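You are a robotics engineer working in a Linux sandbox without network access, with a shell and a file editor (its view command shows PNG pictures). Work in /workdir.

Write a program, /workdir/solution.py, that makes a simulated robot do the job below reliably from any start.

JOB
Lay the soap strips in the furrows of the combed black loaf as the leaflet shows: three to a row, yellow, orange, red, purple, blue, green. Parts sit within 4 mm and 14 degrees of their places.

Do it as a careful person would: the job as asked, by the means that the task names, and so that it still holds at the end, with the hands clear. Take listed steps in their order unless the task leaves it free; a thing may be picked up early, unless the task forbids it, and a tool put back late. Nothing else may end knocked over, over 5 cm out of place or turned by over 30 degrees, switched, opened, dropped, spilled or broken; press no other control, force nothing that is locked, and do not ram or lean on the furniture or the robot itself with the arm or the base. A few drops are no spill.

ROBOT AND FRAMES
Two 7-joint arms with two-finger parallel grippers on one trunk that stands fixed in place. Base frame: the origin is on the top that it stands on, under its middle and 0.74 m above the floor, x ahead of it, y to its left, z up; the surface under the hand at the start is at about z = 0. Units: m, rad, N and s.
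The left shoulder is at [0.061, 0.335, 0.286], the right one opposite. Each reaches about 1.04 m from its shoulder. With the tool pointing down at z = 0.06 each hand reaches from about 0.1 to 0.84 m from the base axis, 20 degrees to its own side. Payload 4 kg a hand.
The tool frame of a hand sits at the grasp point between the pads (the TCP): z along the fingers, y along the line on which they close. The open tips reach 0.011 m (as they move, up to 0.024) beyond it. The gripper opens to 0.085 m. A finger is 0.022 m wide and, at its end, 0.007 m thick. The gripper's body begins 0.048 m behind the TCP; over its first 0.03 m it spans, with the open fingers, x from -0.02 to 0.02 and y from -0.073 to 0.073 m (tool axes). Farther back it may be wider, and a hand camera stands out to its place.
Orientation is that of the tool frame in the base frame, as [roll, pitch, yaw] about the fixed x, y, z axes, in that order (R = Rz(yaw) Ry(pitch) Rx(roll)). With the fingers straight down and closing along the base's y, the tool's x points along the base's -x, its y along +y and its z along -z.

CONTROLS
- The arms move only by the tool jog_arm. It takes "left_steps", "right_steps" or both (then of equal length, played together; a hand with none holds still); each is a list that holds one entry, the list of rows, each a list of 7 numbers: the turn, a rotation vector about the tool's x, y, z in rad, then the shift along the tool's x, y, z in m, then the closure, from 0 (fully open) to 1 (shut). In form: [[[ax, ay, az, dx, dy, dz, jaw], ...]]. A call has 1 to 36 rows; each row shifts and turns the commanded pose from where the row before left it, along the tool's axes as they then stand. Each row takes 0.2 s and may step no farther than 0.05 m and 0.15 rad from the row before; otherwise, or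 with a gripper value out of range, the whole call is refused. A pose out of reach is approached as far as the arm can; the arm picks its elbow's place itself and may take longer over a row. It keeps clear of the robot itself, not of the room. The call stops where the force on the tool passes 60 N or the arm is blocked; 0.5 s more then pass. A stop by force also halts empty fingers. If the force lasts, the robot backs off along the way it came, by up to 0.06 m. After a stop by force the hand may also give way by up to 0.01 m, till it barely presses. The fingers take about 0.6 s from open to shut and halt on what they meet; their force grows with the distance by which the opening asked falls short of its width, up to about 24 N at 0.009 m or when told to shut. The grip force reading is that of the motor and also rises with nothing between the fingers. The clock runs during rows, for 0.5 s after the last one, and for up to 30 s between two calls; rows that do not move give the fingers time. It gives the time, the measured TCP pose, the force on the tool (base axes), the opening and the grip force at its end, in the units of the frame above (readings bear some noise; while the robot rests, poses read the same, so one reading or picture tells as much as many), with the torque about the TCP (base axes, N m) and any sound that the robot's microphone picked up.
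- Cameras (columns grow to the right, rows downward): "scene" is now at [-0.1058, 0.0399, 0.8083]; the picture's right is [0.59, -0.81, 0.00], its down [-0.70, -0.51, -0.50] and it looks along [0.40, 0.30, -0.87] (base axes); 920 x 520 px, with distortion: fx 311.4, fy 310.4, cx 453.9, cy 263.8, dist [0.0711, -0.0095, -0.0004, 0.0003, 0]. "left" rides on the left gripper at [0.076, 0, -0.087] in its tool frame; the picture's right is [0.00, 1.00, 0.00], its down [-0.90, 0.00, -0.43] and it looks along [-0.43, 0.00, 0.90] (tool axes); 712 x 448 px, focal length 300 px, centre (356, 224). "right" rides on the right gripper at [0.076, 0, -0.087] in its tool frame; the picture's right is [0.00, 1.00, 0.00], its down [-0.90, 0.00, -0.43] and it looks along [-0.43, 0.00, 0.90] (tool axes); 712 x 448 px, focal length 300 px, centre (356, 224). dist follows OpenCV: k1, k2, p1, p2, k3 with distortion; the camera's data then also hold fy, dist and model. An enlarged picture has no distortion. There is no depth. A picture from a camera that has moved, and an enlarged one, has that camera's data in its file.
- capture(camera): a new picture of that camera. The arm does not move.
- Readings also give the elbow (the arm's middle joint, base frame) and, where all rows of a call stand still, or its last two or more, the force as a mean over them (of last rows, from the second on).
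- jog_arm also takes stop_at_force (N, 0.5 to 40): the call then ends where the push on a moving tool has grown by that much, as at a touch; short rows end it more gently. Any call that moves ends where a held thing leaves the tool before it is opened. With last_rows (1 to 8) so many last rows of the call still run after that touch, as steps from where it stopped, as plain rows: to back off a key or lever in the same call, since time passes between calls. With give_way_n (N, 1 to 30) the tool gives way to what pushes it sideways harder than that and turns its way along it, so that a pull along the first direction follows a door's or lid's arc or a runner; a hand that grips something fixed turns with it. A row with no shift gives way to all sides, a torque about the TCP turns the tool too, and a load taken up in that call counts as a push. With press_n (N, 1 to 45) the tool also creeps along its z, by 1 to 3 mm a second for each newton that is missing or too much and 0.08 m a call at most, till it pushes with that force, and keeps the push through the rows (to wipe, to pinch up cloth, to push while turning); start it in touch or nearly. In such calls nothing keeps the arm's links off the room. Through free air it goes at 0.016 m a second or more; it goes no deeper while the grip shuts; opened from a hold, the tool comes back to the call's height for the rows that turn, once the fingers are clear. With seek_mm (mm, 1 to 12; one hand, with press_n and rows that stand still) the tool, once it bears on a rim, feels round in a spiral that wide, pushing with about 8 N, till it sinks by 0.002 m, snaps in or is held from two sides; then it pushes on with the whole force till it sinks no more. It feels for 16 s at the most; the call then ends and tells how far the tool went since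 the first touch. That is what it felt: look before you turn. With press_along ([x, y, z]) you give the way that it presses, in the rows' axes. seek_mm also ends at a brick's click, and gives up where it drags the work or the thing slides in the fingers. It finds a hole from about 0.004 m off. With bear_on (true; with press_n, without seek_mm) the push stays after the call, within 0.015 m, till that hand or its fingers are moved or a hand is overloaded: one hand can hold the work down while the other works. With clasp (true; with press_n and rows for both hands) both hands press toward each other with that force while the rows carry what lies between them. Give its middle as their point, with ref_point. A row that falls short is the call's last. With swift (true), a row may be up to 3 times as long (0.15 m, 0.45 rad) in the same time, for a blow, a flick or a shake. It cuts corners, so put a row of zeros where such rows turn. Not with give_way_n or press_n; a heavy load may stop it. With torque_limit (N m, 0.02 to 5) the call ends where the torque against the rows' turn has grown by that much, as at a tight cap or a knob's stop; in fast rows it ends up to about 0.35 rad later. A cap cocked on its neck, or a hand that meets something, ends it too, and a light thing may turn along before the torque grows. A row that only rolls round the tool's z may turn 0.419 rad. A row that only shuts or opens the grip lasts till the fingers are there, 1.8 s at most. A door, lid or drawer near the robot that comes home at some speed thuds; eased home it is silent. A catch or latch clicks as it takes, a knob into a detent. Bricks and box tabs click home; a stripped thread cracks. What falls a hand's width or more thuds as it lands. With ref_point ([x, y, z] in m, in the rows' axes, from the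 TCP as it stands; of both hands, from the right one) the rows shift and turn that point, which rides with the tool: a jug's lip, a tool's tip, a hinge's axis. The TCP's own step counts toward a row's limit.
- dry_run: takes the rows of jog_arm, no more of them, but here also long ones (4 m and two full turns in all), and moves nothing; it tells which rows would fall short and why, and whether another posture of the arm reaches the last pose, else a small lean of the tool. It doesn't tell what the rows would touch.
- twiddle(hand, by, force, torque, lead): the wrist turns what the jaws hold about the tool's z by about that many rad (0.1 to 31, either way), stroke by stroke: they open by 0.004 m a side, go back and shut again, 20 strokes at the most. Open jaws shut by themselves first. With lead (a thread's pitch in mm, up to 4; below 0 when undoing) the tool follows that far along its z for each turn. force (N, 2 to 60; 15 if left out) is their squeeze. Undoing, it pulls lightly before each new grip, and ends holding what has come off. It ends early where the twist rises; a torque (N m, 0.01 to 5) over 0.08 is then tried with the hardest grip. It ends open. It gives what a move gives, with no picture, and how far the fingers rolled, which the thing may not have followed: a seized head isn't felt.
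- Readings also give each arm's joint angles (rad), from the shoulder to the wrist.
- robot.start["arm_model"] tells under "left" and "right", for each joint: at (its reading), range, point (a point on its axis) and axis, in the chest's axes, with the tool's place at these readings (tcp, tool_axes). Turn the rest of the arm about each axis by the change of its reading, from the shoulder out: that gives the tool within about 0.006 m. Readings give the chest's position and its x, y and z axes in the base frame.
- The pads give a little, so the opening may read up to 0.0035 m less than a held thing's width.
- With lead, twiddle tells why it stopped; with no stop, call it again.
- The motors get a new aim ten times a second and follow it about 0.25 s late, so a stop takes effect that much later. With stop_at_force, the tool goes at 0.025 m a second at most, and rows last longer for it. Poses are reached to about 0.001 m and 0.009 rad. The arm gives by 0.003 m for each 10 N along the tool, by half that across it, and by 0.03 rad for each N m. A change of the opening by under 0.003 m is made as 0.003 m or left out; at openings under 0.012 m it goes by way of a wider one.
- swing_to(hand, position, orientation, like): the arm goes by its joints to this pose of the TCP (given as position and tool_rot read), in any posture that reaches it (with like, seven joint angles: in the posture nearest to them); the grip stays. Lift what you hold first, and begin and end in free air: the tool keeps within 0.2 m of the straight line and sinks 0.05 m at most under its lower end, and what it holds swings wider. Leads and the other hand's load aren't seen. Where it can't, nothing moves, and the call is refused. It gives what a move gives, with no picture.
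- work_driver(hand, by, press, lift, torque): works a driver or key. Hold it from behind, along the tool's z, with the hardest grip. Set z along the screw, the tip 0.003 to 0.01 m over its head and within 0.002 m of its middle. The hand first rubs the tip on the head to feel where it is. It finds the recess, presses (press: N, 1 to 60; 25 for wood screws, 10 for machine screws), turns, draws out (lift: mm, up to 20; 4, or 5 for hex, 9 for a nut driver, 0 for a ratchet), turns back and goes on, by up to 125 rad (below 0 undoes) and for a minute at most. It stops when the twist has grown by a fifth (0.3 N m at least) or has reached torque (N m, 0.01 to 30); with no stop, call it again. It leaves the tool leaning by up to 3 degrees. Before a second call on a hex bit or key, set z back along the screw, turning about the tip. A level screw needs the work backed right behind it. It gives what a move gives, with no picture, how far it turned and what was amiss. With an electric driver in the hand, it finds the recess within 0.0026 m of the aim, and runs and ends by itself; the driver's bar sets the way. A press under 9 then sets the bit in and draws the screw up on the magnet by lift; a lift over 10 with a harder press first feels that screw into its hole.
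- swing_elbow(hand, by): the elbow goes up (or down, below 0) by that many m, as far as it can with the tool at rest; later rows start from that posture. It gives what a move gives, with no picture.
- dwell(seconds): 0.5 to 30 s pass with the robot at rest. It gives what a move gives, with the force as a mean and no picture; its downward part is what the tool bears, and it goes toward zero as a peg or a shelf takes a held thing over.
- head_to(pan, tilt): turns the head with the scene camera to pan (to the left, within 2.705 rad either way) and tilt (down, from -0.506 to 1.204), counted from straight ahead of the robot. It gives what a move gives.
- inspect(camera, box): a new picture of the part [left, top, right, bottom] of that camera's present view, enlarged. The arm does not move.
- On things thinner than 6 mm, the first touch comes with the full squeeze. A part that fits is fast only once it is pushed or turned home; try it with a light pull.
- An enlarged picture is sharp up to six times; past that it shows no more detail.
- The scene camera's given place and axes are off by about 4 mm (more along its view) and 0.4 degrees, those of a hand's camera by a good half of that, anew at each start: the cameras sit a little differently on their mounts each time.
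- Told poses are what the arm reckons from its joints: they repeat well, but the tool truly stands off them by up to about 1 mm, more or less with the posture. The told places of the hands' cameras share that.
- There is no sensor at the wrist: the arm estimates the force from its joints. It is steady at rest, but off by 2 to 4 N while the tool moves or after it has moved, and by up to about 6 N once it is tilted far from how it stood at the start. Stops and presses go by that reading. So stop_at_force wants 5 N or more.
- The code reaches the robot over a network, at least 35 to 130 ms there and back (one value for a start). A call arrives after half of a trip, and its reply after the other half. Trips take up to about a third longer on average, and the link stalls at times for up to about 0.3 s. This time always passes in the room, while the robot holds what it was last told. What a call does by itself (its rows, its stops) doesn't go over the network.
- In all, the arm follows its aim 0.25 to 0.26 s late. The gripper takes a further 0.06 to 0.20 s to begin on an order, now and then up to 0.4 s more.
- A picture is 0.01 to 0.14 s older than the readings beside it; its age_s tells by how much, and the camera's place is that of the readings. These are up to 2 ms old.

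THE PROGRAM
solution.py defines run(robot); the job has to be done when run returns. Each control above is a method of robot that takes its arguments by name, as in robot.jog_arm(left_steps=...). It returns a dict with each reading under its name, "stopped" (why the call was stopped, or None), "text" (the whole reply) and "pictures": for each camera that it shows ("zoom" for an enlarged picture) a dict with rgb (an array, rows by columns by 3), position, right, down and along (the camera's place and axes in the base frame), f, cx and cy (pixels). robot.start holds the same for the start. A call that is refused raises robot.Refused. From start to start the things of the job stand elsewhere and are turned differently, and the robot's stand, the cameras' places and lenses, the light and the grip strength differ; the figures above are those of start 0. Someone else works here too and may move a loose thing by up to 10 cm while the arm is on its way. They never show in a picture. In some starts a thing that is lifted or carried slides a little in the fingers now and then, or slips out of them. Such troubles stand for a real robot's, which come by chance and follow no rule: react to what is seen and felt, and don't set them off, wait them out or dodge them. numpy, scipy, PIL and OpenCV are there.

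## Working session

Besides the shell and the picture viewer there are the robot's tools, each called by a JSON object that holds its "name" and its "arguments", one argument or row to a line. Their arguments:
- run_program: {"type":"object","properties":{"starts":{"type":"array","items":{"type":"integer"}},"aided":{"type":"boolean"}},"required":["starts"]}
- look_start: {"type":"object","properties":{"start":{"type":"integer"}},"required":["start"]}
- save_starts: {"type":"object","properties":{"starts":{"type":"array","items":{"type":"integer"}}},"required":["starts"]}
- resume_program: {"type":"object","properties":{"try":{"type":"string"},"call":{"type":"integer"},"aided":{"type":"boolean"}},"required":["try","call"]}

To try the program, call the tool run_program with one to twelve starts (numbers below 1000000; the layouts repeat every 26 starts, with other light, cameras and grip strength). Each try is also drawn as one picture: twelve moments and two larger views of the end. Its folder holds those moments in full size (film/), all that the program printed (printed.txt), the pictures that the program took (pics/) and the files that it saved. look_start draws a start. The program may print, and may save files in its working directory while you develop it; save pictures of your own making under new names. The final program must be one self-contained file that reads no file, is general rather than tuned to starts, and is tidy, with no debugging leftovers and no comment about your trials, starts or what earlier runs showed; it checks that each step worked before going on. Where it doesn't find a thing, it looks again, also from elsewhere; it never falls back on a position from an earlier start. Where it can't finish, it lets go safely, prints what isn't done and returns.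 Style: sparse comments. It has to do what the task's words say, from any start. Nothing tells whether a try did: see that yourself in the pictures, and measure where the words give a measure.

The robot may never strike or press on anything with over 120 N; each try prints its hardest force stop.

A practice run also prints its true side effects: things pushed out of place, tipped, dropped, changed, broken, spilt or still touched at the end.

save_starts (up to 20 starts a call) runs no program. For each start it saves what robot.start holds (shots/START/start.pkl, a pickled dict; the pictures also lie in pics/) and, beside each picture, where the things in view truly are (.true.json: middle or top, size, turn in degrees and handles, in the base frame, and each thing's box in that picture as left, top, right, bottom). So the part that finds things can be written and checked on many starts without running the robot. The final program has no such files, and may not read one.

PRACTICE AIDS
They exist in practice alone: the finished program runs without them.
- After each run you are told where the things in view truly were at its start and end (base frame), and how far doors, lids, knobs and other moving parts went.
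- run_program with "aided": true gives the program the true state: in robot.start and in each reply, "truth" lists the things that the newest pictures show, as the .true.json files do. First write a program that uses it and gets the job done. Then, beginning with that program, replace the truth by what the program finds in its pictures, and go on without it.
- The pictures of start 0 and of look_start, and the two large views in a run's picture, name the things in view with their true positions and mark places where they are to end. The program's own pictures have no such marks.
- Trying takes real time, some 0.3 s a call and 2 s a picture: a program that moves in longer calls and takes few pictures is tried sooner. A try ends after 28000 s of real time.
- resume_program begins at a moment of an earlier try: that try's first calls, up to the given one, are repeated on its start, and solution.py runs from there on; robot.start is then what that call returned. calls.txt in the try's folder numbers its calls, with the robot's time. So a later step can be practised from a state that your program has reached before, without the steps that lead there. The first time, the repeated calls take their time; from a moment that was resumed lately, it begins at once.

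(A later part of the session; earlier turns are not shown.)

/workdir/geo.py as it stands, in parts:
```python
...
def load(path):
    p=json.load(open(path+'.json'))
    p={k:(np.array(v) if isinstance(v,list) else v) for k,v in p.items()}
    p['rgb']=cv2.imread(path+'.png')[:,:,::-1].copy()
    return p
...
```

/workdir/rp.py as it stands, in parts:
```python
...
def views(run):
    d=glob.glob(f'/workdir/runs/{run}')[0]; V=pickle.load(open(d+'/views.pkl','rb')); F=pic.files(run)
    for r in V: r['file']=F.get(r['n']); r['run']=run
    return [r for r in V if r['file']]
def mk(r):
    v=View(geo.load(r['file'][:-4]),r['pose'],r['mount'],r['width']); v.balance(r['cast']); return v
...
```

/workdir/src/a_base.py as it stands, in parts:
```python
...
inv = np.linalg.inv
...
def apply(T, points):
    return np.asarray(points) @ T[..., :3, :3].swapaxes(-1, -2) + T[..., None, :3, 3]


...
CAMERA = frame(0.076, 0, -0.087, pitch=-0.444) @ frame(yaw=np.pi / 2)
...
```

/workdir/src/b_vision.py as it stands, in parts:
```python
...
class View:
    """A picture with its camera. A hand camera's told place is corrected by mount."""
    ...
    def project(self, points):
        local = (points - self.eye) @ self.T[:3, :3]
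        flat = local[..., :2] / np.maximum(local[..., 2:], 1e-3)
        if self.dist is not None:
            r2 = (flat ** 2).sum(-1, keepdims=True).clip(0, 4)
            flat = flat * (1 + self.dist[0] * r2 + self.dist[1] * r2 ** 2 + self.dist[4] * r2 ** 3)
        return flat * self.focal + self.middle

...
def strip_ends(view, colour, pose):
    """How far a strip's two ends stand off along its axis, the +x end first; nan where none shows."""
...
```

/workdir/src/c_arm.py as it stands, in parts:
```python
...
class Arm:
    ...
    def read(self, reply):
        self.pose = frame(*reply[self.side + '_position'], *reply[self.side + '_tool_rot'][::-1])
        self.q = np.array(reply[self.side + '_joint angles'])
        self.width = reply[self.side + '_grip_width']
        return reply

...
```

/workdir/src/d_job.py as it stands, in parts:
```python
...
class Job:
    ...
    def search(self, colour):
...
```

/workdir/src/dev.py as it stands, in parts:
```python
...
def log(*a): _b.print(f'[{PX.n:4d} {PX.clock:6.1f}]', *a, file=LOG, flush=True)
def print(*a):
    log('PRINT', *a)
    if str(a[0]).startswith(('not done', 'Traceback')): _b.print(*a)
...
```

```bash
cd /workdir && cat src/dev.py src/x_drop.py tp.py t2.py rep.py rp.py build.py
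```

```text
import time as _time, traceback as _tb
np.set_printoptions(precision=4, suppress=True, linewidth=200)
CAP = 1300
class Proxy:
    def __init__(s, r):
        s.r, s.start, s.Refused, s.n, s.clock, s.truth = r, r.start, r.Refused, 0, 0, r.start.get('truth')
        s.counts = {}
    def __getattr__(s, name):
        def call(**k):
            s.n += 1; s.counts[name] = s.counts.get(name, 0) + 1
            if s.clock > CAP or s.n > 2 * CAP: raise KeyboardInterrupt
            rep = getattr(s.r, name)(**k)
            s.clock = rep.get('clock', s.clock)
            if rep.get('truth'): s.truth = rep['truth']
            if name == 'dry_run' and 'fall short' in rep['text']: log('   dry:', rep['text'][:230].replace('\n', ' '))
            if name != 'dry_run' and 'out of reach' in rep['text']: log('   REACH', [l[:260] for l in rep['text'].split('\n') if 'out of reach' in l], [a.q for a in JOB.arms])
            if rep.get('stopped'): log('   STOP', rep['stopped'])
            for l in rep['text'].split('\n'):
                if 'sound' in l.lower() or 'heard' in l.lower(): log('   SOUND', l[:200])
            return rep
        return call
PX = None
import pickle as _pk, builtins as _b
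LOG = open('log.txt', 'w'); VIEWS = []; JOB = None
def log(*a): _b.print(f'[{PX.n:4d} {PX.clock:6.1f}]', *a, file=LOG, flush=True)
def print(*a):
    log('PRINT', *a)
    if str(a[0]).startswith(('not done', 'Traceback')): _b.print(*a)
_init = Job.__init__
def init(self, robot):
    global JOB
    JOB = self; _init(self, robot)
Job.__init__ = init
_view = Arm.view
def view(self, box=None):
    v = _view(self, box)
    VIEWS.append(dict(n=PX.n, side=self.side, pose=self.pose, mount=self.mount, width=self.width, cast=self.cast, mould=JOB.mould, bench=JOB.bench,
                      laid=set(JOB.laid), held=self.held, truth=things(), box=box, strips=[(s.colour, s.pose) for s in JOB.strips]))
    return v
Arm.view = view
_ends = strip_ends
def strip_ends(view, colour, pose):
    r = _ends(view, colour, pose); log('    ends', np.round(np.array(r) * 1000, 1)); return r
def near(colour, pose, d=.03):
    T = [t for t in things() if t['name'].startswith(colour) and np.linalg.norm(t['centre'][:2] - pose[:2, 3]) < d]
    if not T: return ''
    t = min(T, key=lambda t: np.linalg.norm(t['centre'][:2] - pose[:2, 3]))
    return f"true {np.round((t['centre'][:2] - pose[:2,3])*1000,1)} z {t['centre'][2]} yaw {t['yaw']} tilt {t.get('tilt')}"
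_posture = posture
def posture(view, colour, pose):
    r = _posture(view, colour, pose); log('  POSTURE', 'ROLLED' if r.rolled else '', r.upright, r.on_side, np.round(np.array(r.raw) * (1000, 1, 100), 1), round(r.aside * 1000, 1), near(colour, pose)); VIEWS[-1].update(kind='posture', colour=colour, strip=pose); return r
_astray = find_astray
def find_astray(views, colour, mould, seats):
    r = _astray(views, colour, mould, seats)
    log('  ASTRAY', colour, None if r is None else ((inv(mould) @ r)[:3, 3], np.degrees(heading(r)).round(), near(colour, r))); return r
def desc(x):
    if isinstance(x, Strip): return x.colour if x.pose is None else f'{x.colour}({x.pose[0,3]:.3f},{x.pose[1,3]:.3f},{np.degrees(heading(x.pose)):.0f})'
    if isinstance(x, Arm): return x.side
    if isinstance(x, SimpleNamespace):
        if hasattr(x, 'grip'): return f'<{x.arm.side} direct={getattr(x,"direct",None)} gap={getattr(x,"gap",0)*1000:.0f} w={getattr(x,"width",0):.4f} at={x.grip[0,3]:.3f} p={np.degrees(np.arcsin(x.grip[0,2])):.0f} r={np.degrees(np.arcsin(x.grip[1,2])):.0f}>'
        return '<..>'
    if isinstance(x, float): return f'{x:.4f}'
    if isinstance(x, (tuple, bool, str, int, type(None))): return str(x)
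    return type(x).__name__
def traced(cls, name, after=None):
    f = getattr(cls, name)
    def g(self, *a, **k):
        log(name, *map(desc, a))
        try: r = f(self, *a, **k)
        except Trouble as t:
            log(' ', name, 'TROUBLE', t); raise
        if after: after(self, r, *a)
        return r
    setattr(cls, name, g)
def things():
    t = PX.truth or []
    return [x for x in (t['things'] if isinstance(t, dict) else t) if 'strip' in x['name']]
def _cal(job, r, arm): log('  mould', job.mould[:2, 3], np.degrees(heading(job.mould)).round(2), 'mount', arm.mount, 'cast', arm.cast, 'views', len(r))
def _sur(job, r, *a): log('  known', len(job.strips), 'seen', job.seen.mean().round(2), r, *map(desc, job.strips))
def _pick(job, r, *a): log('  ->', desc(r), '' if r is None else f'held {r.arm.held[:2,3]} q {r.arm.q}')
for n in ('drag', 'set_down', 'recover', 'look_at', 'park', 'refind_mould', 'swing', 'turn_over', 'tidy_loaf', 'shove', 'retrieve', 'forget', 'rake', 'mend'): traced(Job, n)
traced(Job, 'calibrate', _cal); traced(Job, 'pick', _pick)
traced(Job, 'lay', lambda job, r, *a: None if r else log('  -> REFUSED'))
_survey = Job.survey
def survey(self, enough):
    if enough(): return True
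    log('survey'); r = _survey(self, enough); _sur(self, r); return r
Job.survey = survey
_sw = Job.seat_well
def seat_well(self, arm, slot, seat, **k):
    r = _sw(self, arm, slot, seat, **k); log('  judge', slot, r, near(colour_of(slot), seat, .04)); return r
Job.seat_well = seat_well
_attempt = Job.attempt
def attempt(self, step, *args):
    def guarded(*a):
        try: return step(*a)
        except Trouble: raise
        except Exception: log('BUG', _tb.format_exc()[-700:]); raise
    return _attempt(self, guarded, *args)
Job.attempt = attempt
_run = run
def run(robot):
    global PX
    PX = Proxy(robot)
    try: _run(PX)
    except KeyboardInterrupt: print('not done: CAP')
    except Exception: log(_tb.format_exc()); print('Traceback', _tb.format_exc()[-300:])
    log('END', PX.counts, 'cpu', round(_time.process_time()))
    _pk.dump(VIEWS, open('views.pkl', 'wb'))
CAP = 1000
def truth_at(pose, d=.03):
    T = [t for t in things() if np.linalg.norm(np.array(t['centre']) - pose[:3, 3] - (0, 0, .007)) < d]
    return T
def work(self):
    global SEATS
    self.find_mould(); self.survey(lambda: len(self.strips) >= 14)
    arm = self.placers[0]; self.placers = [arm]
    rng = np.random.default_rng(int(abs(arm.mount[0]) * 1e7))
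    SEATS = (-0.031, 0.0, 0.098)
    Job.seat_well = lambda self, arm, slot, seat, **k: self.laid.add(slot) or True
    ROW = 3
    def fetch(slot):
        for _ in range(6):
            if slot in self.laid: return True
            def step():
                strip = min((s for s in self.strips if not s.tumbled), key=lambda s: next((o.cost + 20 * (not o.direct) for o in self.options(s, arms=[arm], tables=[UPRIGHT_GRIPS])), 99))
                o = self.pick(strip)
                if o and not (o.direct and self.lay(o, slot)): self.set_down(o.arm)
            self.regrips = 9; self.attempt(step)
        return slot in self.laid
    if not fetch((ROW - 1, 0)): return
    def rel(t): return np.round((inv(self.mould) @ np.r_[t['centre'], 1])[:3] * 1000 - (FURROWS[ROW] * 1000, 0, FLOOR_Z * 1000), 1)
    def look():
        v = arm.view()
        T = [t for t in things() if t['centre'][2] > .08]
        return v, sorted(T, key=lambda t: rel(t)[0])
    def tool(s, v, h, pitch=0.0, roll=0.0, reach=TIP):
        # tip centre at (s, v, h); pitch>0 lowers the -v end; roll>0 leans the hand toward near
        T = self.mould @ frame(FURROWS[ROW] + s, v, FLOOR_Z + h) @ frame(roll=pitch) @ frame(pitch=-roll)
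        T = T @ frame(yaw=np.pi / 2) @ DOWN @ frame(z=-reach)
        return T if T[:3, 0] @ arm.pose[:3, 0] > 0 else T @ FLIP
    def refit():
        arm.move(tool(0, 0, .1)); v, T = look()
        m = fit_rim([v], self.mould, windows=(.006, .002))[0]
        d = (inv(self.mould) @ m)[:2, 3]
        if abs(d).max() > .0012: self.mould = m
        return np.round(d * 1000, 1), T
    def trial():
        _, T = look()
        if len(T) != 2 or abs(rel(T[1])[0] - 14.8) > 3: log('MESS', [(rel(t), t.get('tilt')) for t in T]); return 'end'
        t = T[0]; s, v, h = rel(t) / 1000
        for k in range(4):
            if t.get('tilt', 0) < 10 or s > 0.0005 and t['tilt'] < 60 or abs(s) > .006: break
            if k == 0: refit()
            phi, h0, s1, rise = rng.choice([8, 20]), rng.choice([.005, .007]), rng.choice([-.0075, -.006, -.0045]), rng.choice([.005, .009])
            w = .072 if phi == 8 else .04
            if phi == 8: h0 = .007
            arm.opening = w
            def at(s, h): return tool(s + w / 2 * np.cos(deg(phi)), v - .012, h + w / 2 * np.sin(deg(phi)), roll=deg(phi), reach=tip_reach(w))
            arm.move(at(-.0145, .03)); arm.move(at(-.0145, h0), .008); arm.settle(at(-.0145, h0))
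            P = [at(-.0145, h0), at(-.0105, h0), at(s1, h0 + rise), at(s1 - .001, .03)]
            arm.follow([line(P[0], P[1]), line(P[1], P[2])], .0015)
            arm.move(P[3]); arm.opening = NARROW
            d, T = refit()
            if len(T) != 2: return 'end'
            log('SCOOP', k, 'phi', phi, 'h0', h0, 's1', s1, 'rise', rise, 'from', t.get('tilt'), rel(t)[0], 'to', T[0].get('tilt'), rel(T[0])[0], rel(T[0])[2], 'nb', T[1].get('tilt'), rel(T[1])[0], 'mould', d[0])
            t = T[0]; s, v, h = rel(t) / 1000
        if abs(rel(T[1])[0] - 14.8) > 3 or T[1].get('tilt', 0) > 15: log('MESS neighbour'); return 'end'
        arm.opening = NARROW + .002
        bad = t.get('tilt', 0) > 10
        off = .032
        if rel(T[1])[1] + 47.5 > 1000 * (v + off) - 12: off = (rel(T[1])[1] + 60) / 1000 - v
        g = tool(s if bad else 0, v + off, GRIP_Z + (h - .0074) * bad)
        arm.follow([line(arm.pose, raised(g, .02)), line(raised(g, .02), g)], .015); arm.settle(g, .0008)
        self.close_on(arm, Strip(t['name'].split()[0], bad), inv(arm.pose) @ self.mould @ frame(FURROWS[ROW] + s * bad, v, FLOOR_Z, np.pi / 2))
        if bad:
            arm.move(raised(arm.pose, .02)); tilt = look()[1][0].get('tilt', 0); log('PINCHED', t['tilt'], rel(t)[0], '->', tilt, arm.width)
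            if tilt > 10 and (tilt > 100 or rng.random() < .5):
                arm.move(raised(arm.pose, .08)); self.set_down(arm); self.laid.discard((ROW, 1)); return
        mode, e = rng.choice(['flat', 'flat', 'touch', 'touch', 'near']), rng.uniform(-.003, .0035)
        clear = HEIGHT + .0011
        p = 0.0
        for _ in range(4):
            hh = clear + .009 * np.sin(p)
            p = 0.0 if mode == 'flat' else np.arcsin((hh - GRIP_Z - (.002 if mode == 'near' else 0)) / (LENGTH / 2 + off))
        g = tool(e, off, hh, p)
        arm.follow([line(arm.pose, raised(arm.pose, .014)), line(raised(arm.pose, .014), raised(g, .006)), line(raised(g, .006), g)], .02); arm.settle(g, .0005)
        before = look()[1][0]
        arm.held = None; arm.grip(LOOSE); arm.move(tool(0, 0.02, .05))
        after = look()[1][0]
        log('DROP', mode, round(e * 1000, 2), 'true', before['centre'][0], before.get('tilt'), *rel(before), 'after', after.get('tilt'), *rel(after))
    while True:
        if (ROW, 1) not in self.laid and not fetch((ROW, 1)): return
        try:
            if trial() == 'end': return
        except Trouble as t:
            log('TROUBLE', t); arm.held = None; arm.read(self.robot.dwell(seconds=.5)); arm.grip(NARROW); arm.move(raised(arm.pose, .06))
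            if len(look()[1]) < 2: self.laid.discard((ROW, 1))
Job.work = work
# offline planner check on true layouts
import pickle,time,truth,build,sys
exec(build.s)
def setup(s):
    S=pickle.load(open(f'shots/{s}/start.pkl','rb')); job=Job(SimpleNamespace(start=S))
    job.mould=job.bench=frame(*truth.mould(s))
    corners=np.stack([job.seat(slot) for slot in itertools.product((0,5),(0,2))])
    for arm in job.arms:
        ok=[arm.solve(tool_at(raised(corners@turn,z)))[1] for turn in(np.eye(4),FLIP) for z in(.01,.1)]
        if np.all(np.reshape(ok,(2,2,4)).all(1).any(0)): job.placers.append(arm)
    job.arms[0].calibrated=True
    for c,x,y,a in truth.strips(s):
        t=Strip(c, False); t.pose=frame(x,y,0,deg(a)); job.strips.append(t)
    return job
if __name__=='__main__':
  for s in map(int,sys.argv[1:]):
    job=setup(s); t0=time.time(); out=[]
    for t in job.strips:
        o=next(job.options(t),None); rel=np.round((inv(job.mould)@t.pose)[:2,3],3)
        if o is None:
            t1=time.time(); p=next(job.drags(t),None)
            out.append(f'\n   STUCK {t.colour} {rel} {np.degrees(heading(t.pose)):.0f} '+(f'drag {p.arm.side} {np.round(p.move[:2],3)} blockers {len(p.blockers)} cost {p.cost:.1f} {time.time()-t1:.1f}s' if p else 'NONE')+'\n  ')
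        else: out.append(o.arm.side[0]+('' if o.direct else '*')+(f'({o.gap*1000:.0f})' if o.gap<.009 else '')+('' if abs(o.grip[0,2])<.01 else f'p{np.degrees(np.arcsin(o.grip[0,2])):.0f}'))
    print(s,len(job.placers),f'{time.time()-t0:.1f}s',*out)
def cells(job):
    x, y = grid(np.arange(-0.45, 0.31, 0.03), np.arange(-0.57, 0.58, 0.03))
    c = apply(job.bench, np.c_[x, y, np.full(len(x), 0.012)])
    free = clearance(c[:, None], 0, job.fixtures()) > 0.008
    job.cells, job.seen = c[free], np.ones(free.sum(), bool); job.seen[0] = False
    job.weights = np.where((np.hypot(x, y) < 0.42) & (x < 0.17) & (abs(y) < 0.37), 1, 0.1)[free]
def put(arm,q): arm.q=np.array(q,float); arm.pose=arm.forward(arm.q[None])[0][0]
# coverage: random lone strips near fixtures
from tp import *
rng=np.random.default_rng(int(sys.argv[1])); s=int(sys.argv[1])
job=setup(s); job.strips=[]; job.laid={(0,0)}
held = next(held for held in RAKE_GRIPS[1] if held[0, 0] > 0 and held[0, 3] > 0)
F=job.fixtures(); n=0; res={}
while n<70:
    u,v,a=rng.uniform(-.13,.15),rng.uniform(-.26,.26),rng.choice([rng.uniform(0,180),rng.normal(90,8)])
    P=job.mould@frame(u,v,0,deg(a))
    if clearance(apply(P,SPINE)[None],WIDTH/2,F)[0]<0: continue
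    t=Strip('green',False); t.pose=P; job.strips=[t]
    if any(job.options(t)): continue
    n+=1; t0=time.time(); p=next(job.drags(t),None)
    k='drag' if p else 'rake' if any(any(job.rakes(t,a,held)) for a in job.arms) else 'NONE'
    res[k]=res.get(k,0)+1
    if k=='NONE' or time.time()-t0>15: print(k,round(u,3),round(v,3),round(a),round(time.time()-t0),flush=True)
print(s,res)
import sys,glob,re
import numpy as np
for d in sorted(glob.glob(f'/workdir/runs/{sys.argv[1]}_start*'),key=lambda d:int(d.split('start')[-1])):
    try: L=open(d+'/log.txt').read().split('\n')
    except Exception as e: print(d,'no log'); continue
    J=[l for l in L if 'judge' in l]
    E=[[float(x) for x in re.search(r'true \[([^\]]*)\]',l).group(1).split()] for l in J if 'true [' in l]
    E=np.array(E) if E else np.zeros((1,2))
    cnt=lambda k:sum(k in l for l in L)
    print('==',d.split('/')[-1],L[-2][:14],'judged',len(J),'false',sum(' False' in l for l in J),'max',np.abs(E).max(0),'mean',E.mean(0).round(1),'tilt',[l.split('tilt')[1] for l in J if 'tilt' in l and float(l.split('tilt')[1])>6],{k:cnt('] '+k) for k in('pick','set_down','drag','look_at','shove','turn_over','retrieve','tidy_loaf','calibrate','refind','swing','forget','rake') if cnt('] '+k)})
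    seen={}
    for l in L:
        k=l[14:50]; seen[k]=seen.get(k,0)+1
        if seen[k]>2: continue
        if any(k in l for k in('PRINT','BUG','REFUSED','STOP','SOUND','REACH','Error')) or 'judge' in l and ' False' in l: print('   ',l[:170])
# replay of saved views: V=views('020_start2'); v=mk(rec)
import pickle,glob,os,build,geo,pic,sys
exec(build.s)
np.set_printoptions(precision=4, suppress=True, linewidth=200)
def views(run):
    d=glob.glob(f'/workdir/runs/{run}')[0]; V=pickle.load(open(d+'/views.pkl','rb')); F=pic.files(run)
    for r in V: r['file']=F.get(r['n']); r['run']=run
    return [r for r in V if r['file']]
def mk(r):
    v=View(geo.load(r['file'][:-4]),r['pose'],r['mount'],r['width']); v.balance(r['cast']); return v
def at(V,n): return max((r for r in V if r['n']<=n),key=lambda r:r['n'])
def crop(r,x0=286,x1=426,y0=100,y1=400,k=2):
    im=cv2.imread(r['file'])[y0:y1,x0:x1]; im=cv2.resize(im,None,fx=k,fy=k,interpolation=cv2.INTER_CUBIC)
    cv2.putText(im,f"{r['run'][-2:]}:{r['n']}",(2,14),0,.5,(255,0,255),1); return im
import sys
s=''.join(open(f'/workdir/src/{n}.py').read() for n in('a_base','b_vision','c_arm','d_job'))
if __name__=='__main__':
    for extra in sys.argv[1:]: s+='\n\n'+open(f'/workdir/src/{extra}.py').read()
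    open('/workdir/solution.py','w').write(s)
```

```bash
cd /workdir && cat > t9.py <<'E'
from rp import *
res={1:[],-1:[]}
for run in sorted(glob.glob('runs/031_start*'))[:12]:
    V=views(run.split('/')[-1]); n=0
    for r in V:
        if r['held'] is None or r['box'] is not None or abs(r['held'][0,3])<.025: continue
        P=r['pose']@r['held']
        T=[t for t in r['truth'] if np.linalg.norm(np.array(t['centre'])-P[:3,3]-(0,0,.007))<.008]
        if not T or T[0].get('tilt',0)>10: continue
        n+=1
        if n%5: continue
        t=T[0]; c=t['name'].split()[0]
        true=(inv(P)@np.r_[t['centre'],1])[0]
        e=strip_ends(mk(r),c,P)
        res[int(np.sign(r['held'][0,3]))].append([*(e-true)*1000])
        last=r
for k,v in res.items():
    v=np.array(v); print(k,len(v))
    if len(v): print(' nan',np.isnan(v).mean(0),'mean',np.nanmean(v,0),'sd',np.nanstd(v,0),'agree',(abs(v[:,0]-v[:,1])<3).mean(), 'meanerr', np.nanmean(v.mean(1)), np.nanstd(v.mean(1)))
E
python t9.py
```

```text
1 104
 nan [0. 0.] mean [0.7693 0.2866] sd [0.4385 0.4962] agree 1.0 meanerr 0.5279516865305615 0.4086408020745076
-1 53
 nan [0. 0.] mean [ 0.4147 -0.5174] sd [0.5699 2.112 ] agree 0.9245283018867925 meanerr -0.051386166263605156 1.1875802190108962
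```

```bash
cd /workdir && for f in runs/02[5689]_start*/log.txt runs/030_start*/log.txt; do grep -n -B4 "PRINT the strip has slipped" $f | grep -E "pick|lay|set_down|turn_over|->|slipped|rake|retrieve" | sed "s|^|$(basename $(dirname $f)) |" | cut -c1-150; done | grep -v "TROUBLE" | tail -90; head -30 runs/030_start18/calls.txt | cut -c1-200
```

```text
1 1.6 s dry_run
2 9.2 s jog_arm
3 9.4 s dry_run
4 12.8 s jog_arm
5 12.9 s capture
6 13.1 s dry_run
7 14.4 s jog_arm
8 14.4 s capture
9 14.6 s dry_run
10 17.9 s jog_arm
11 18.0 s capture
12 18.1 s dry_run
13 21.4 s jog_arm
14 21.5 s capture
15 21.6 s dry_run
16 22.9 s jog_arm
17 23.0 s capture
18 23.1 s dry_run
19 25.8 s jog_arm
20 25.9 s capture
21 31.7 s dry_run
22 34.4 s jog_arm
23 34.5 s capture
24 34.9 s dry_run
25 38.1 s jog_arm
26 38.1 s capture
27 39.9 s dry_run
28 44.2 s jog_arm
29 44.3 s capture
30 46.1 s jog_arm
```

```bash
cd /workdir && grep -h "PRINT" runs/02[56]_start*/log.txt runs/030_start*/log.txt | cut -c15-90 | sed 's/[0-9.]\+/N/g' | sort | uniq -c | sort -rn | head -20; grep -h "STOP" runs/02[56]_start*/log.txt runs/030_start*/log.txt | cut -c15-140 | sed 's/[0-9.]\+/N/g' | sort | uniq -c | sort -rn | head
```

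```text
     67 PRINT a green strip lies out of reach
     66 PRINT a yellow strip lies out of reach
     59 PRINT a purple strip lies out of reach
     24 PRINT 'NoneType' object is not subscriptable
     15 PRINT right arm fell short
      9 PRINT right arm stopped in row N (right hand): the held thing left the tool;
      7 PRINT left arm stopped in row N (left hand): the held thing left the tool; t
      6 PRINT the fingers found no yellow strip between them
      6 PRINT not done: CAP
      5 PRINT the mould was not where it had been
      3 PRINT right arm stopped in row N (right hand): the held thing left the tool
      2 PRINT the fingers found no purple strip between them
      2 PRINT the fingers found no blue strip between them
      1 PRINT the fingers found no red strip between them
      1 PRINT the fingers found no orange strip between them
      1 PRINT not done: purple strip N lies askew in its furrow
      1 PRINT not done: orange strip N lies askew in its furrow
      1 PRINT not done: green strip N is not in its furrow
      1 PRINT left arm stopped in row N (left hand): the held thing left the tool; 
      1 PRINT left arm stopped in row N (left hand): the force on the tool passed it
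     12    STOP stopped in row N (right hand): the held thing left the tool; the commanded pose is now the measured one
      8    STOP stopped in row N (left hand): the held thing left the tool; the commanded pose is now the measured one
      1    STOP stopped in row N (left hand): the force on the tool passed its limit at N N (the readings are from after the stop); t
```

```bash
cd /workdir && cat > ts.py <<'E'
import glob,re,pickle,sys,numpy as np,build
exec(build.s)
np.set_printoptions(precision=3,suppress=True,linewidth=200)
for d in sorted(sum([glob.glob(f'runs/{r}_start*') for r in sys.argv[1:]],[])):
    try: L=open(d+'/log.txt').read().split('\n'); V=pickle.load(open(d+'/views.pkl','rb'))
    except Exception: continue
    for i,l in enumerate(L):
        if 'STOP' in l and 'left the tool' in l:
            n=int(l[1:5]); t=float(l[6:12]); row=re.search(r'row (\d+)',l).group(1)
            j=max(k for k in range(i) if '] pick' in L[k] or '] retrieve' in L[k]); col=L[j].split()[3 if L[j][1]==' ' else 2]
            k=max(k for k in range(i) if re.search(r'\] (pick|lay|set_down|turn_over|rake|retrieve|  -> <)',L[k]))
            got=[m for m in L[j:i] if '-> <' in m]
            dt=t-float(got[0][6:12]) if got else None
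            A=[v for v in V if v['n']>n]; B=[v for v in V if v['n']<n][-1]
            c=re.search(r'(yellow|orange|red|purple|blue|green)',L[j]).group(1)
            M=inv(B['mould']); 
            at=(M@A[0]['pose'])[:3,3] if A else None
            before={t_['name']:np.array(t_['centre']) for v in V if v['n']<n for t_ in v['truth']}
            after={}
            for v in A[:12]:
                for t_ in v['truth']: after.setdefault(t_['name'],t_)
            mv=[(nm[:8],apply(M,[t_['centre']])[0],t_.get('tilt')) for nm,t_ in after.items() if nm in before and np.linalg.norm(before[nm]-t_['centre'])>.01 and nm.startswith(c)]
            print(d[5:],n,'row',row,L[k][14:24],'dt',None if dt is None else round(dt,1),'hand',at,'->',*mv)
E
python ts.py 025 026 030
```

```text
026_start11 527 row 4 pick purpl dt None hand [-0.15   0.06   0.185] -> ('purple s', array([-0.221,  0.258,  0.007]), 0)
026_start11 556 row 5 pick purpl dt None hand [-0.193  0.251  0.2  ] -> ('purple s', array([-0.213,  0.253,  0.007]), 0)
026_start13 234 row 4 set_down l dt 2.8 hand [ 0.024 -0.3    0.126] -> ('orange s', array([ 0.022, -0.1  ,  0.099]), 0)
026_start13 642 row 4 pick green dt None hand [-0.206 -0.009  0.188] ->
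026_start16 413 row 11 set_down r dt 3.0 hand [ 0.029 -0.27   0.17 ] -> ('purple s', array([-0.008, -0.097,  0.099]), 0)
026_start8 217 row 5 pick orang dt None hand [ 0.11  -0.341  0.166] -> ('orange s', array([ 0.022, -0.098,  0.099]), 0)
026_start8 249 row 17 lay <right dt 3.7 hand [-0.078 -0.098  0.25 ] -> ('red soap', array([-0.242, -0.345,  0.007]), 0)
026_start8 386 row 7 lay <right dt 8.1 hand [0.008 0.101 0.212] -> ('red soap', array([ 0.007, -0.   ,  0.099]), 0)
026_start8 787 row 3 set_down r dt 5.3 hand [-0.119  0.24   0.117] -> ('purple s', array([-0.009, -0.098,  0.099]), 0)
030_start18 392 row 3 lay <left  dt 5.6 hand [-0.032 -0.121  0.216] -> ('blue soa', array([-0.284,  0.013,  0.007]), 0)
030_start18 467 row 13 set_down r dt 15.0 hand [-0.526  0.05   0.27 ] -> ('blue soa', array([-0.591,  0.046, -0.734]), 90)
030_start19 37 row 4 pick yello dt None hand [-0.249 -0.062  0.197] -> ('yellow s', array([-0.269, -0.056,  0.007]), 0)
030_start19 322 row 5 pick purpl dt None hand [-0.04   0.275  0.196] -> ('purple s', array([-0.023,  0.303,  0.007]), 0)
030_start19 490 row 11 lay <left  dt 2.8 hand [-0.078 -0.098  0.228] -> ('green so', array([-0.074, -0.092,  0.007]), 0)
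030_start20 96 row 7 lay <right dt 2.0 hand [-0.247  0.074  0.24 ] -> ('yellow s', array([-0.224,  0.262,  0.007]), 0)
030_start20 323 row 3 pick red(0 dt None hand [-0.168 -0.035  0.176] -> ('red soap', array([ 0.007, -0.099,  0.099]), 0)
030_start20 357 row 4 lay <left  dt 1.4 hand [-0.115 -0.317  0.173] -> ('red soap', array([ 0.007, -0.099,  0.099]), 0)
030_start20 459 row 5 pick purpl dt None hand [-0.157  0.249  0.199] -> ('purple s', array([-0.152,  0.26 ,  0.007]), 0)
030_start34 513 row 5 pick green dt None hand [0.093 0.302 0.183] ->
030_start39 179 row 5 pick orang dt None hand [-0.122  0.244  0.2  ] -> ('orange s', array([-0.128,  0.232,  0.007]), 0)
```

```bash
cd /workdir && cat > t10.py <<'E'
from rp import *
out=[]
for run in ['030_start17','030_start19','030_start25','030_start18']:
    for r in views(run):
        if r['box'] is not None or r['mould'] is None: continue
        eye=(inv(r['mould'])@r['pose']@CAMERA)
        out.append((run,r['n'],eye[:3,3],eye[:3,2],r))
near=[o for o in out if o[2][0]<-.2 and o[3][0]>.4 and abs(o[2][1])<.12 and o[2][2]<.3]
end=[o for o in out if abs(o[2][1])>.3 and o[3][1]*o[2][1]<-.1 and abs(o[2][0])<.12 and o[2][2]<.3]
print(len(near),len(end))
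ims=[]
for o in sorted(near,key=lambda o:o[2][2])[:1]+sorted(end,key=lambda o:o[2][2])[:1]:
    print(o[:4]); ims.append(cv2.resize(cv2.imread(o[4]['file']),None,fx=1.5,fy=1.5,interpolation=cv2.INTER_CUBIC))
cv2.imwrite('t.png',np.vstack(ims))
E
python t10.py
```

```text
37 16
('030_start25', 472, array([-0.2127, -0.0566,  0.1169]), array([ 0.4323, -0.0111, -0.9016]))
('030_start17', 480, array([ 0.0888, -0.3458,  0.1175]), array([-0.3113,  0.2994, -0.9019]))
```

View /workdir/t.png

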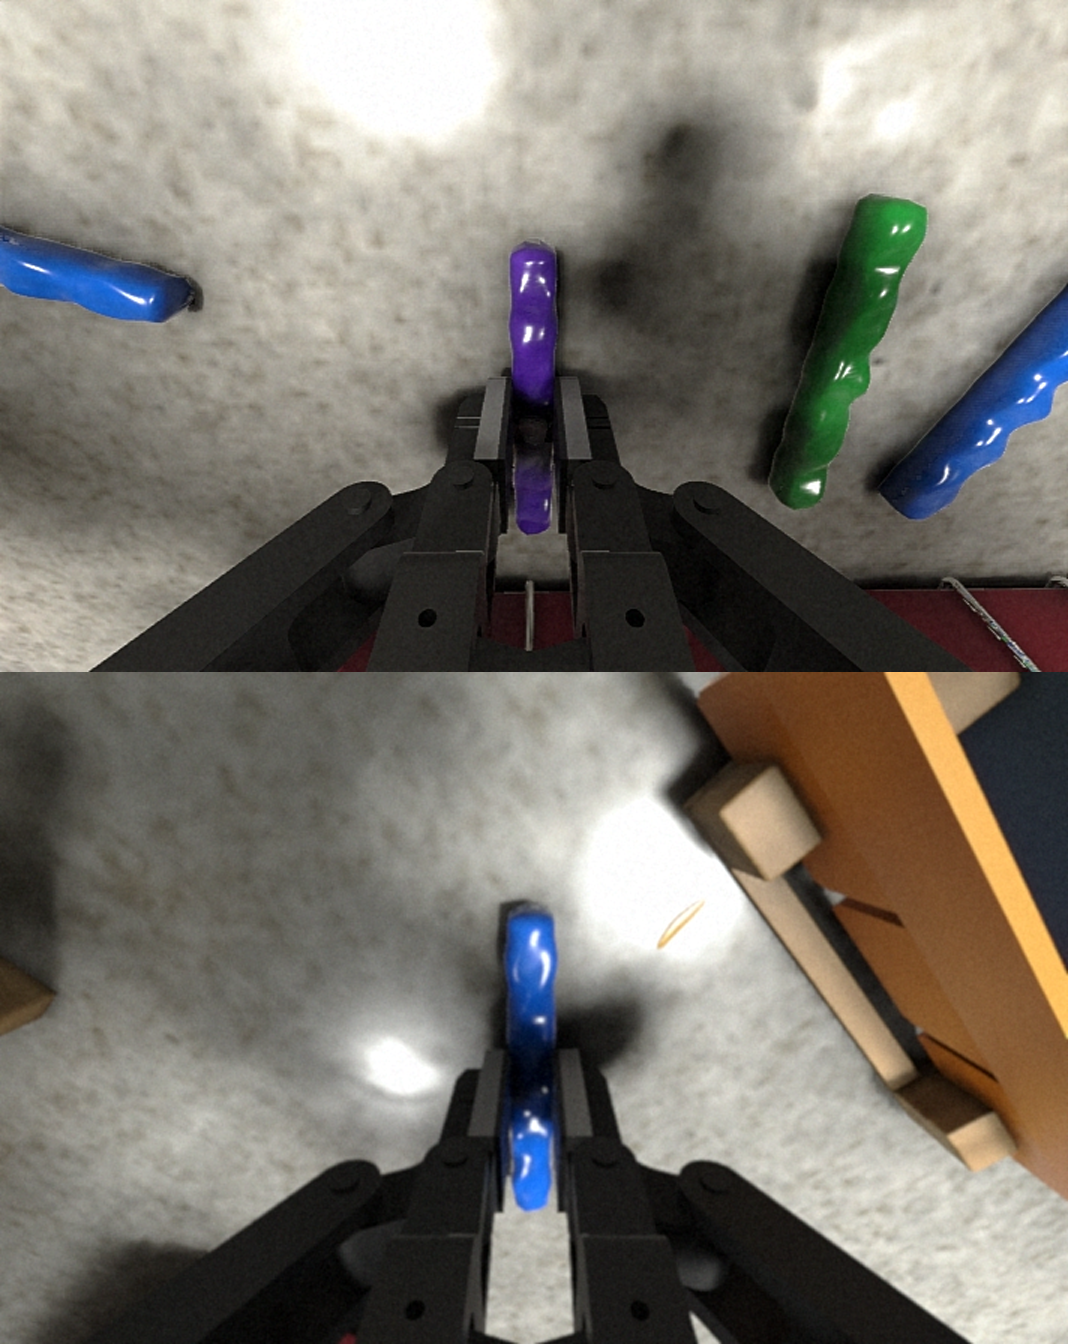

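```bash
cd /workdir && cat >> t10.py <<'E'
ims=[]
c=[]
for o in out:
    if o[2][0]<-.17 and o[2][2]>.17 and abs(o[2][1])<.2:
        v=View.__new__(View)
        P=apply(inv(o[4]['pose']@CAMERA)@o[4]['mould'],[(-.056,y,z) for y in(-.16,.16) for z in (0,.08)])
        if (abs(P[:,0])<1.1*P[:,2]).all() and (P[:,1]>-.7*P[:,2]).all() and (P[:,1]<.15*P[:,2]).all(): c.append(o)
print(len(c))
for o in sorted(c,key=lambda o:o[2][0]/o[2][2])[:2]:
    v=mk(o[4]); print(o[:4])
    ys,zs=np.meshgrid(np.arange(.2,-.2,-.0004),np.arange(.12,-.01,-.0004))
    px=v.project(apply(o[4]['mould'],np.stack([0*ys-.055,ys,zs],-1))).astype(np.float32)
    im=cv2.remap(cv2.imread(o[4]['file']),px[...,0],px[...,1],cv2.INTER_CUBIC)
    for y in np.arange(-.15,.16,.05): cv2.putText(im,f'|{y:.2f}',(int((.2-y)/.0004)-3,320),0,.5,(0,255,0),1)
    ims.append(im)
cv2.imwrite('t.png',np.vstack(ims))
E
python t10.py
```

```text
37 16
('030_start25', 472, array([-0.2127, -0.0566,  0.1169]), array([ 0.4323, -0.0111, -0.9016]))
('030_start17', 480, array([ 0.0888, -0.3458,  0.1175]), array([-0.3113,  0.2994, -0.9019]))
0Traceback (most recent call last):
  File "/workdir/t10.py", line 30, in <module>
    cv2.imwrite('t.png',np.vstack(ims))
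                        ~~~~~~~~~^^^^^
    return _nx.concatenate(arrs, 0, dtype=dtype, casting=casting)
           ~~~~~~~~~~~~~~~^^^^^^^^^^^^^^^^^^^^^^^^^^^^^^^^^^^^^^^
ValueError: need at least one array to concatenate
```

View /workdir/t.png

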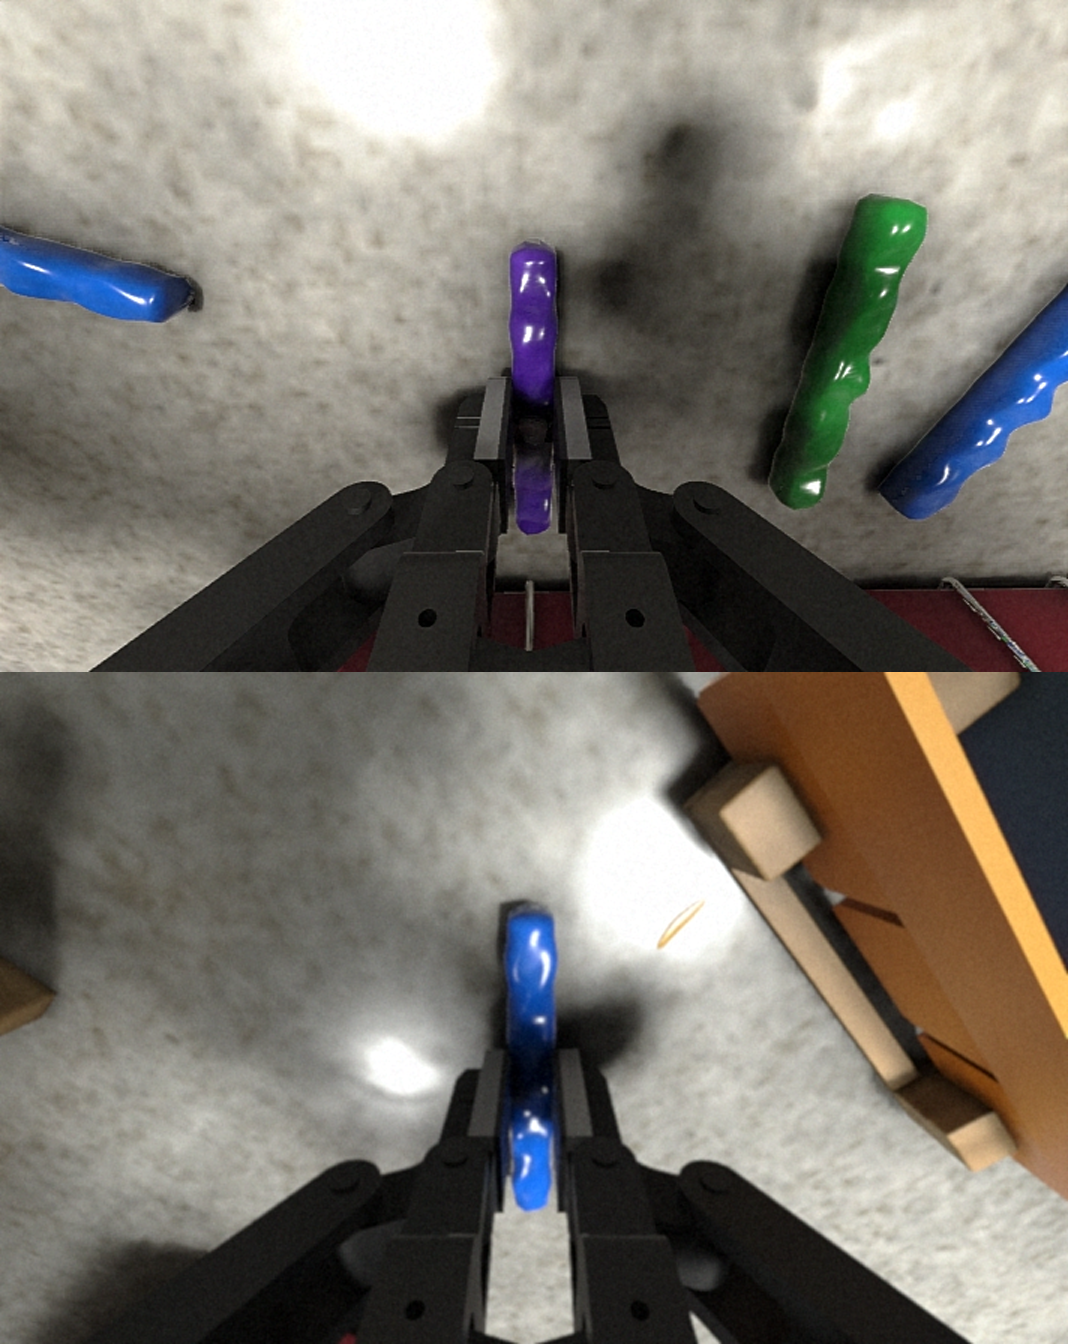

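```bash
cd /workdir && sed -i 's/(P\[:,1\]<.15\*P\[:,2\])/(P[:,1]<.45*P[:,2])/; s/o\[2\]\[0\]<-.17 and/o[2][0]<-.14 and/' t10.py && python t10.py
```

```text
37 16
('030_start25', 472, array([-0.2127, -0.0566,  0.1169]), array([ 0.4323, -0.0111, -0.9016]))
('030_start17', 480, array([ 0.0888, -0.3458,  0.1175]), array([-0.3113,  0.2994, -0.9019]))
12
('030_start19', 741, array([-0.2458, -0.0934,  0.229 ]), array([ 0.6521, -0.0043, -0.7581]))
('030_start19', 757, array([-0.2454, -0.0953,  0.2292]), array([ 0.6484,  0.0022, -0.7613]))
```

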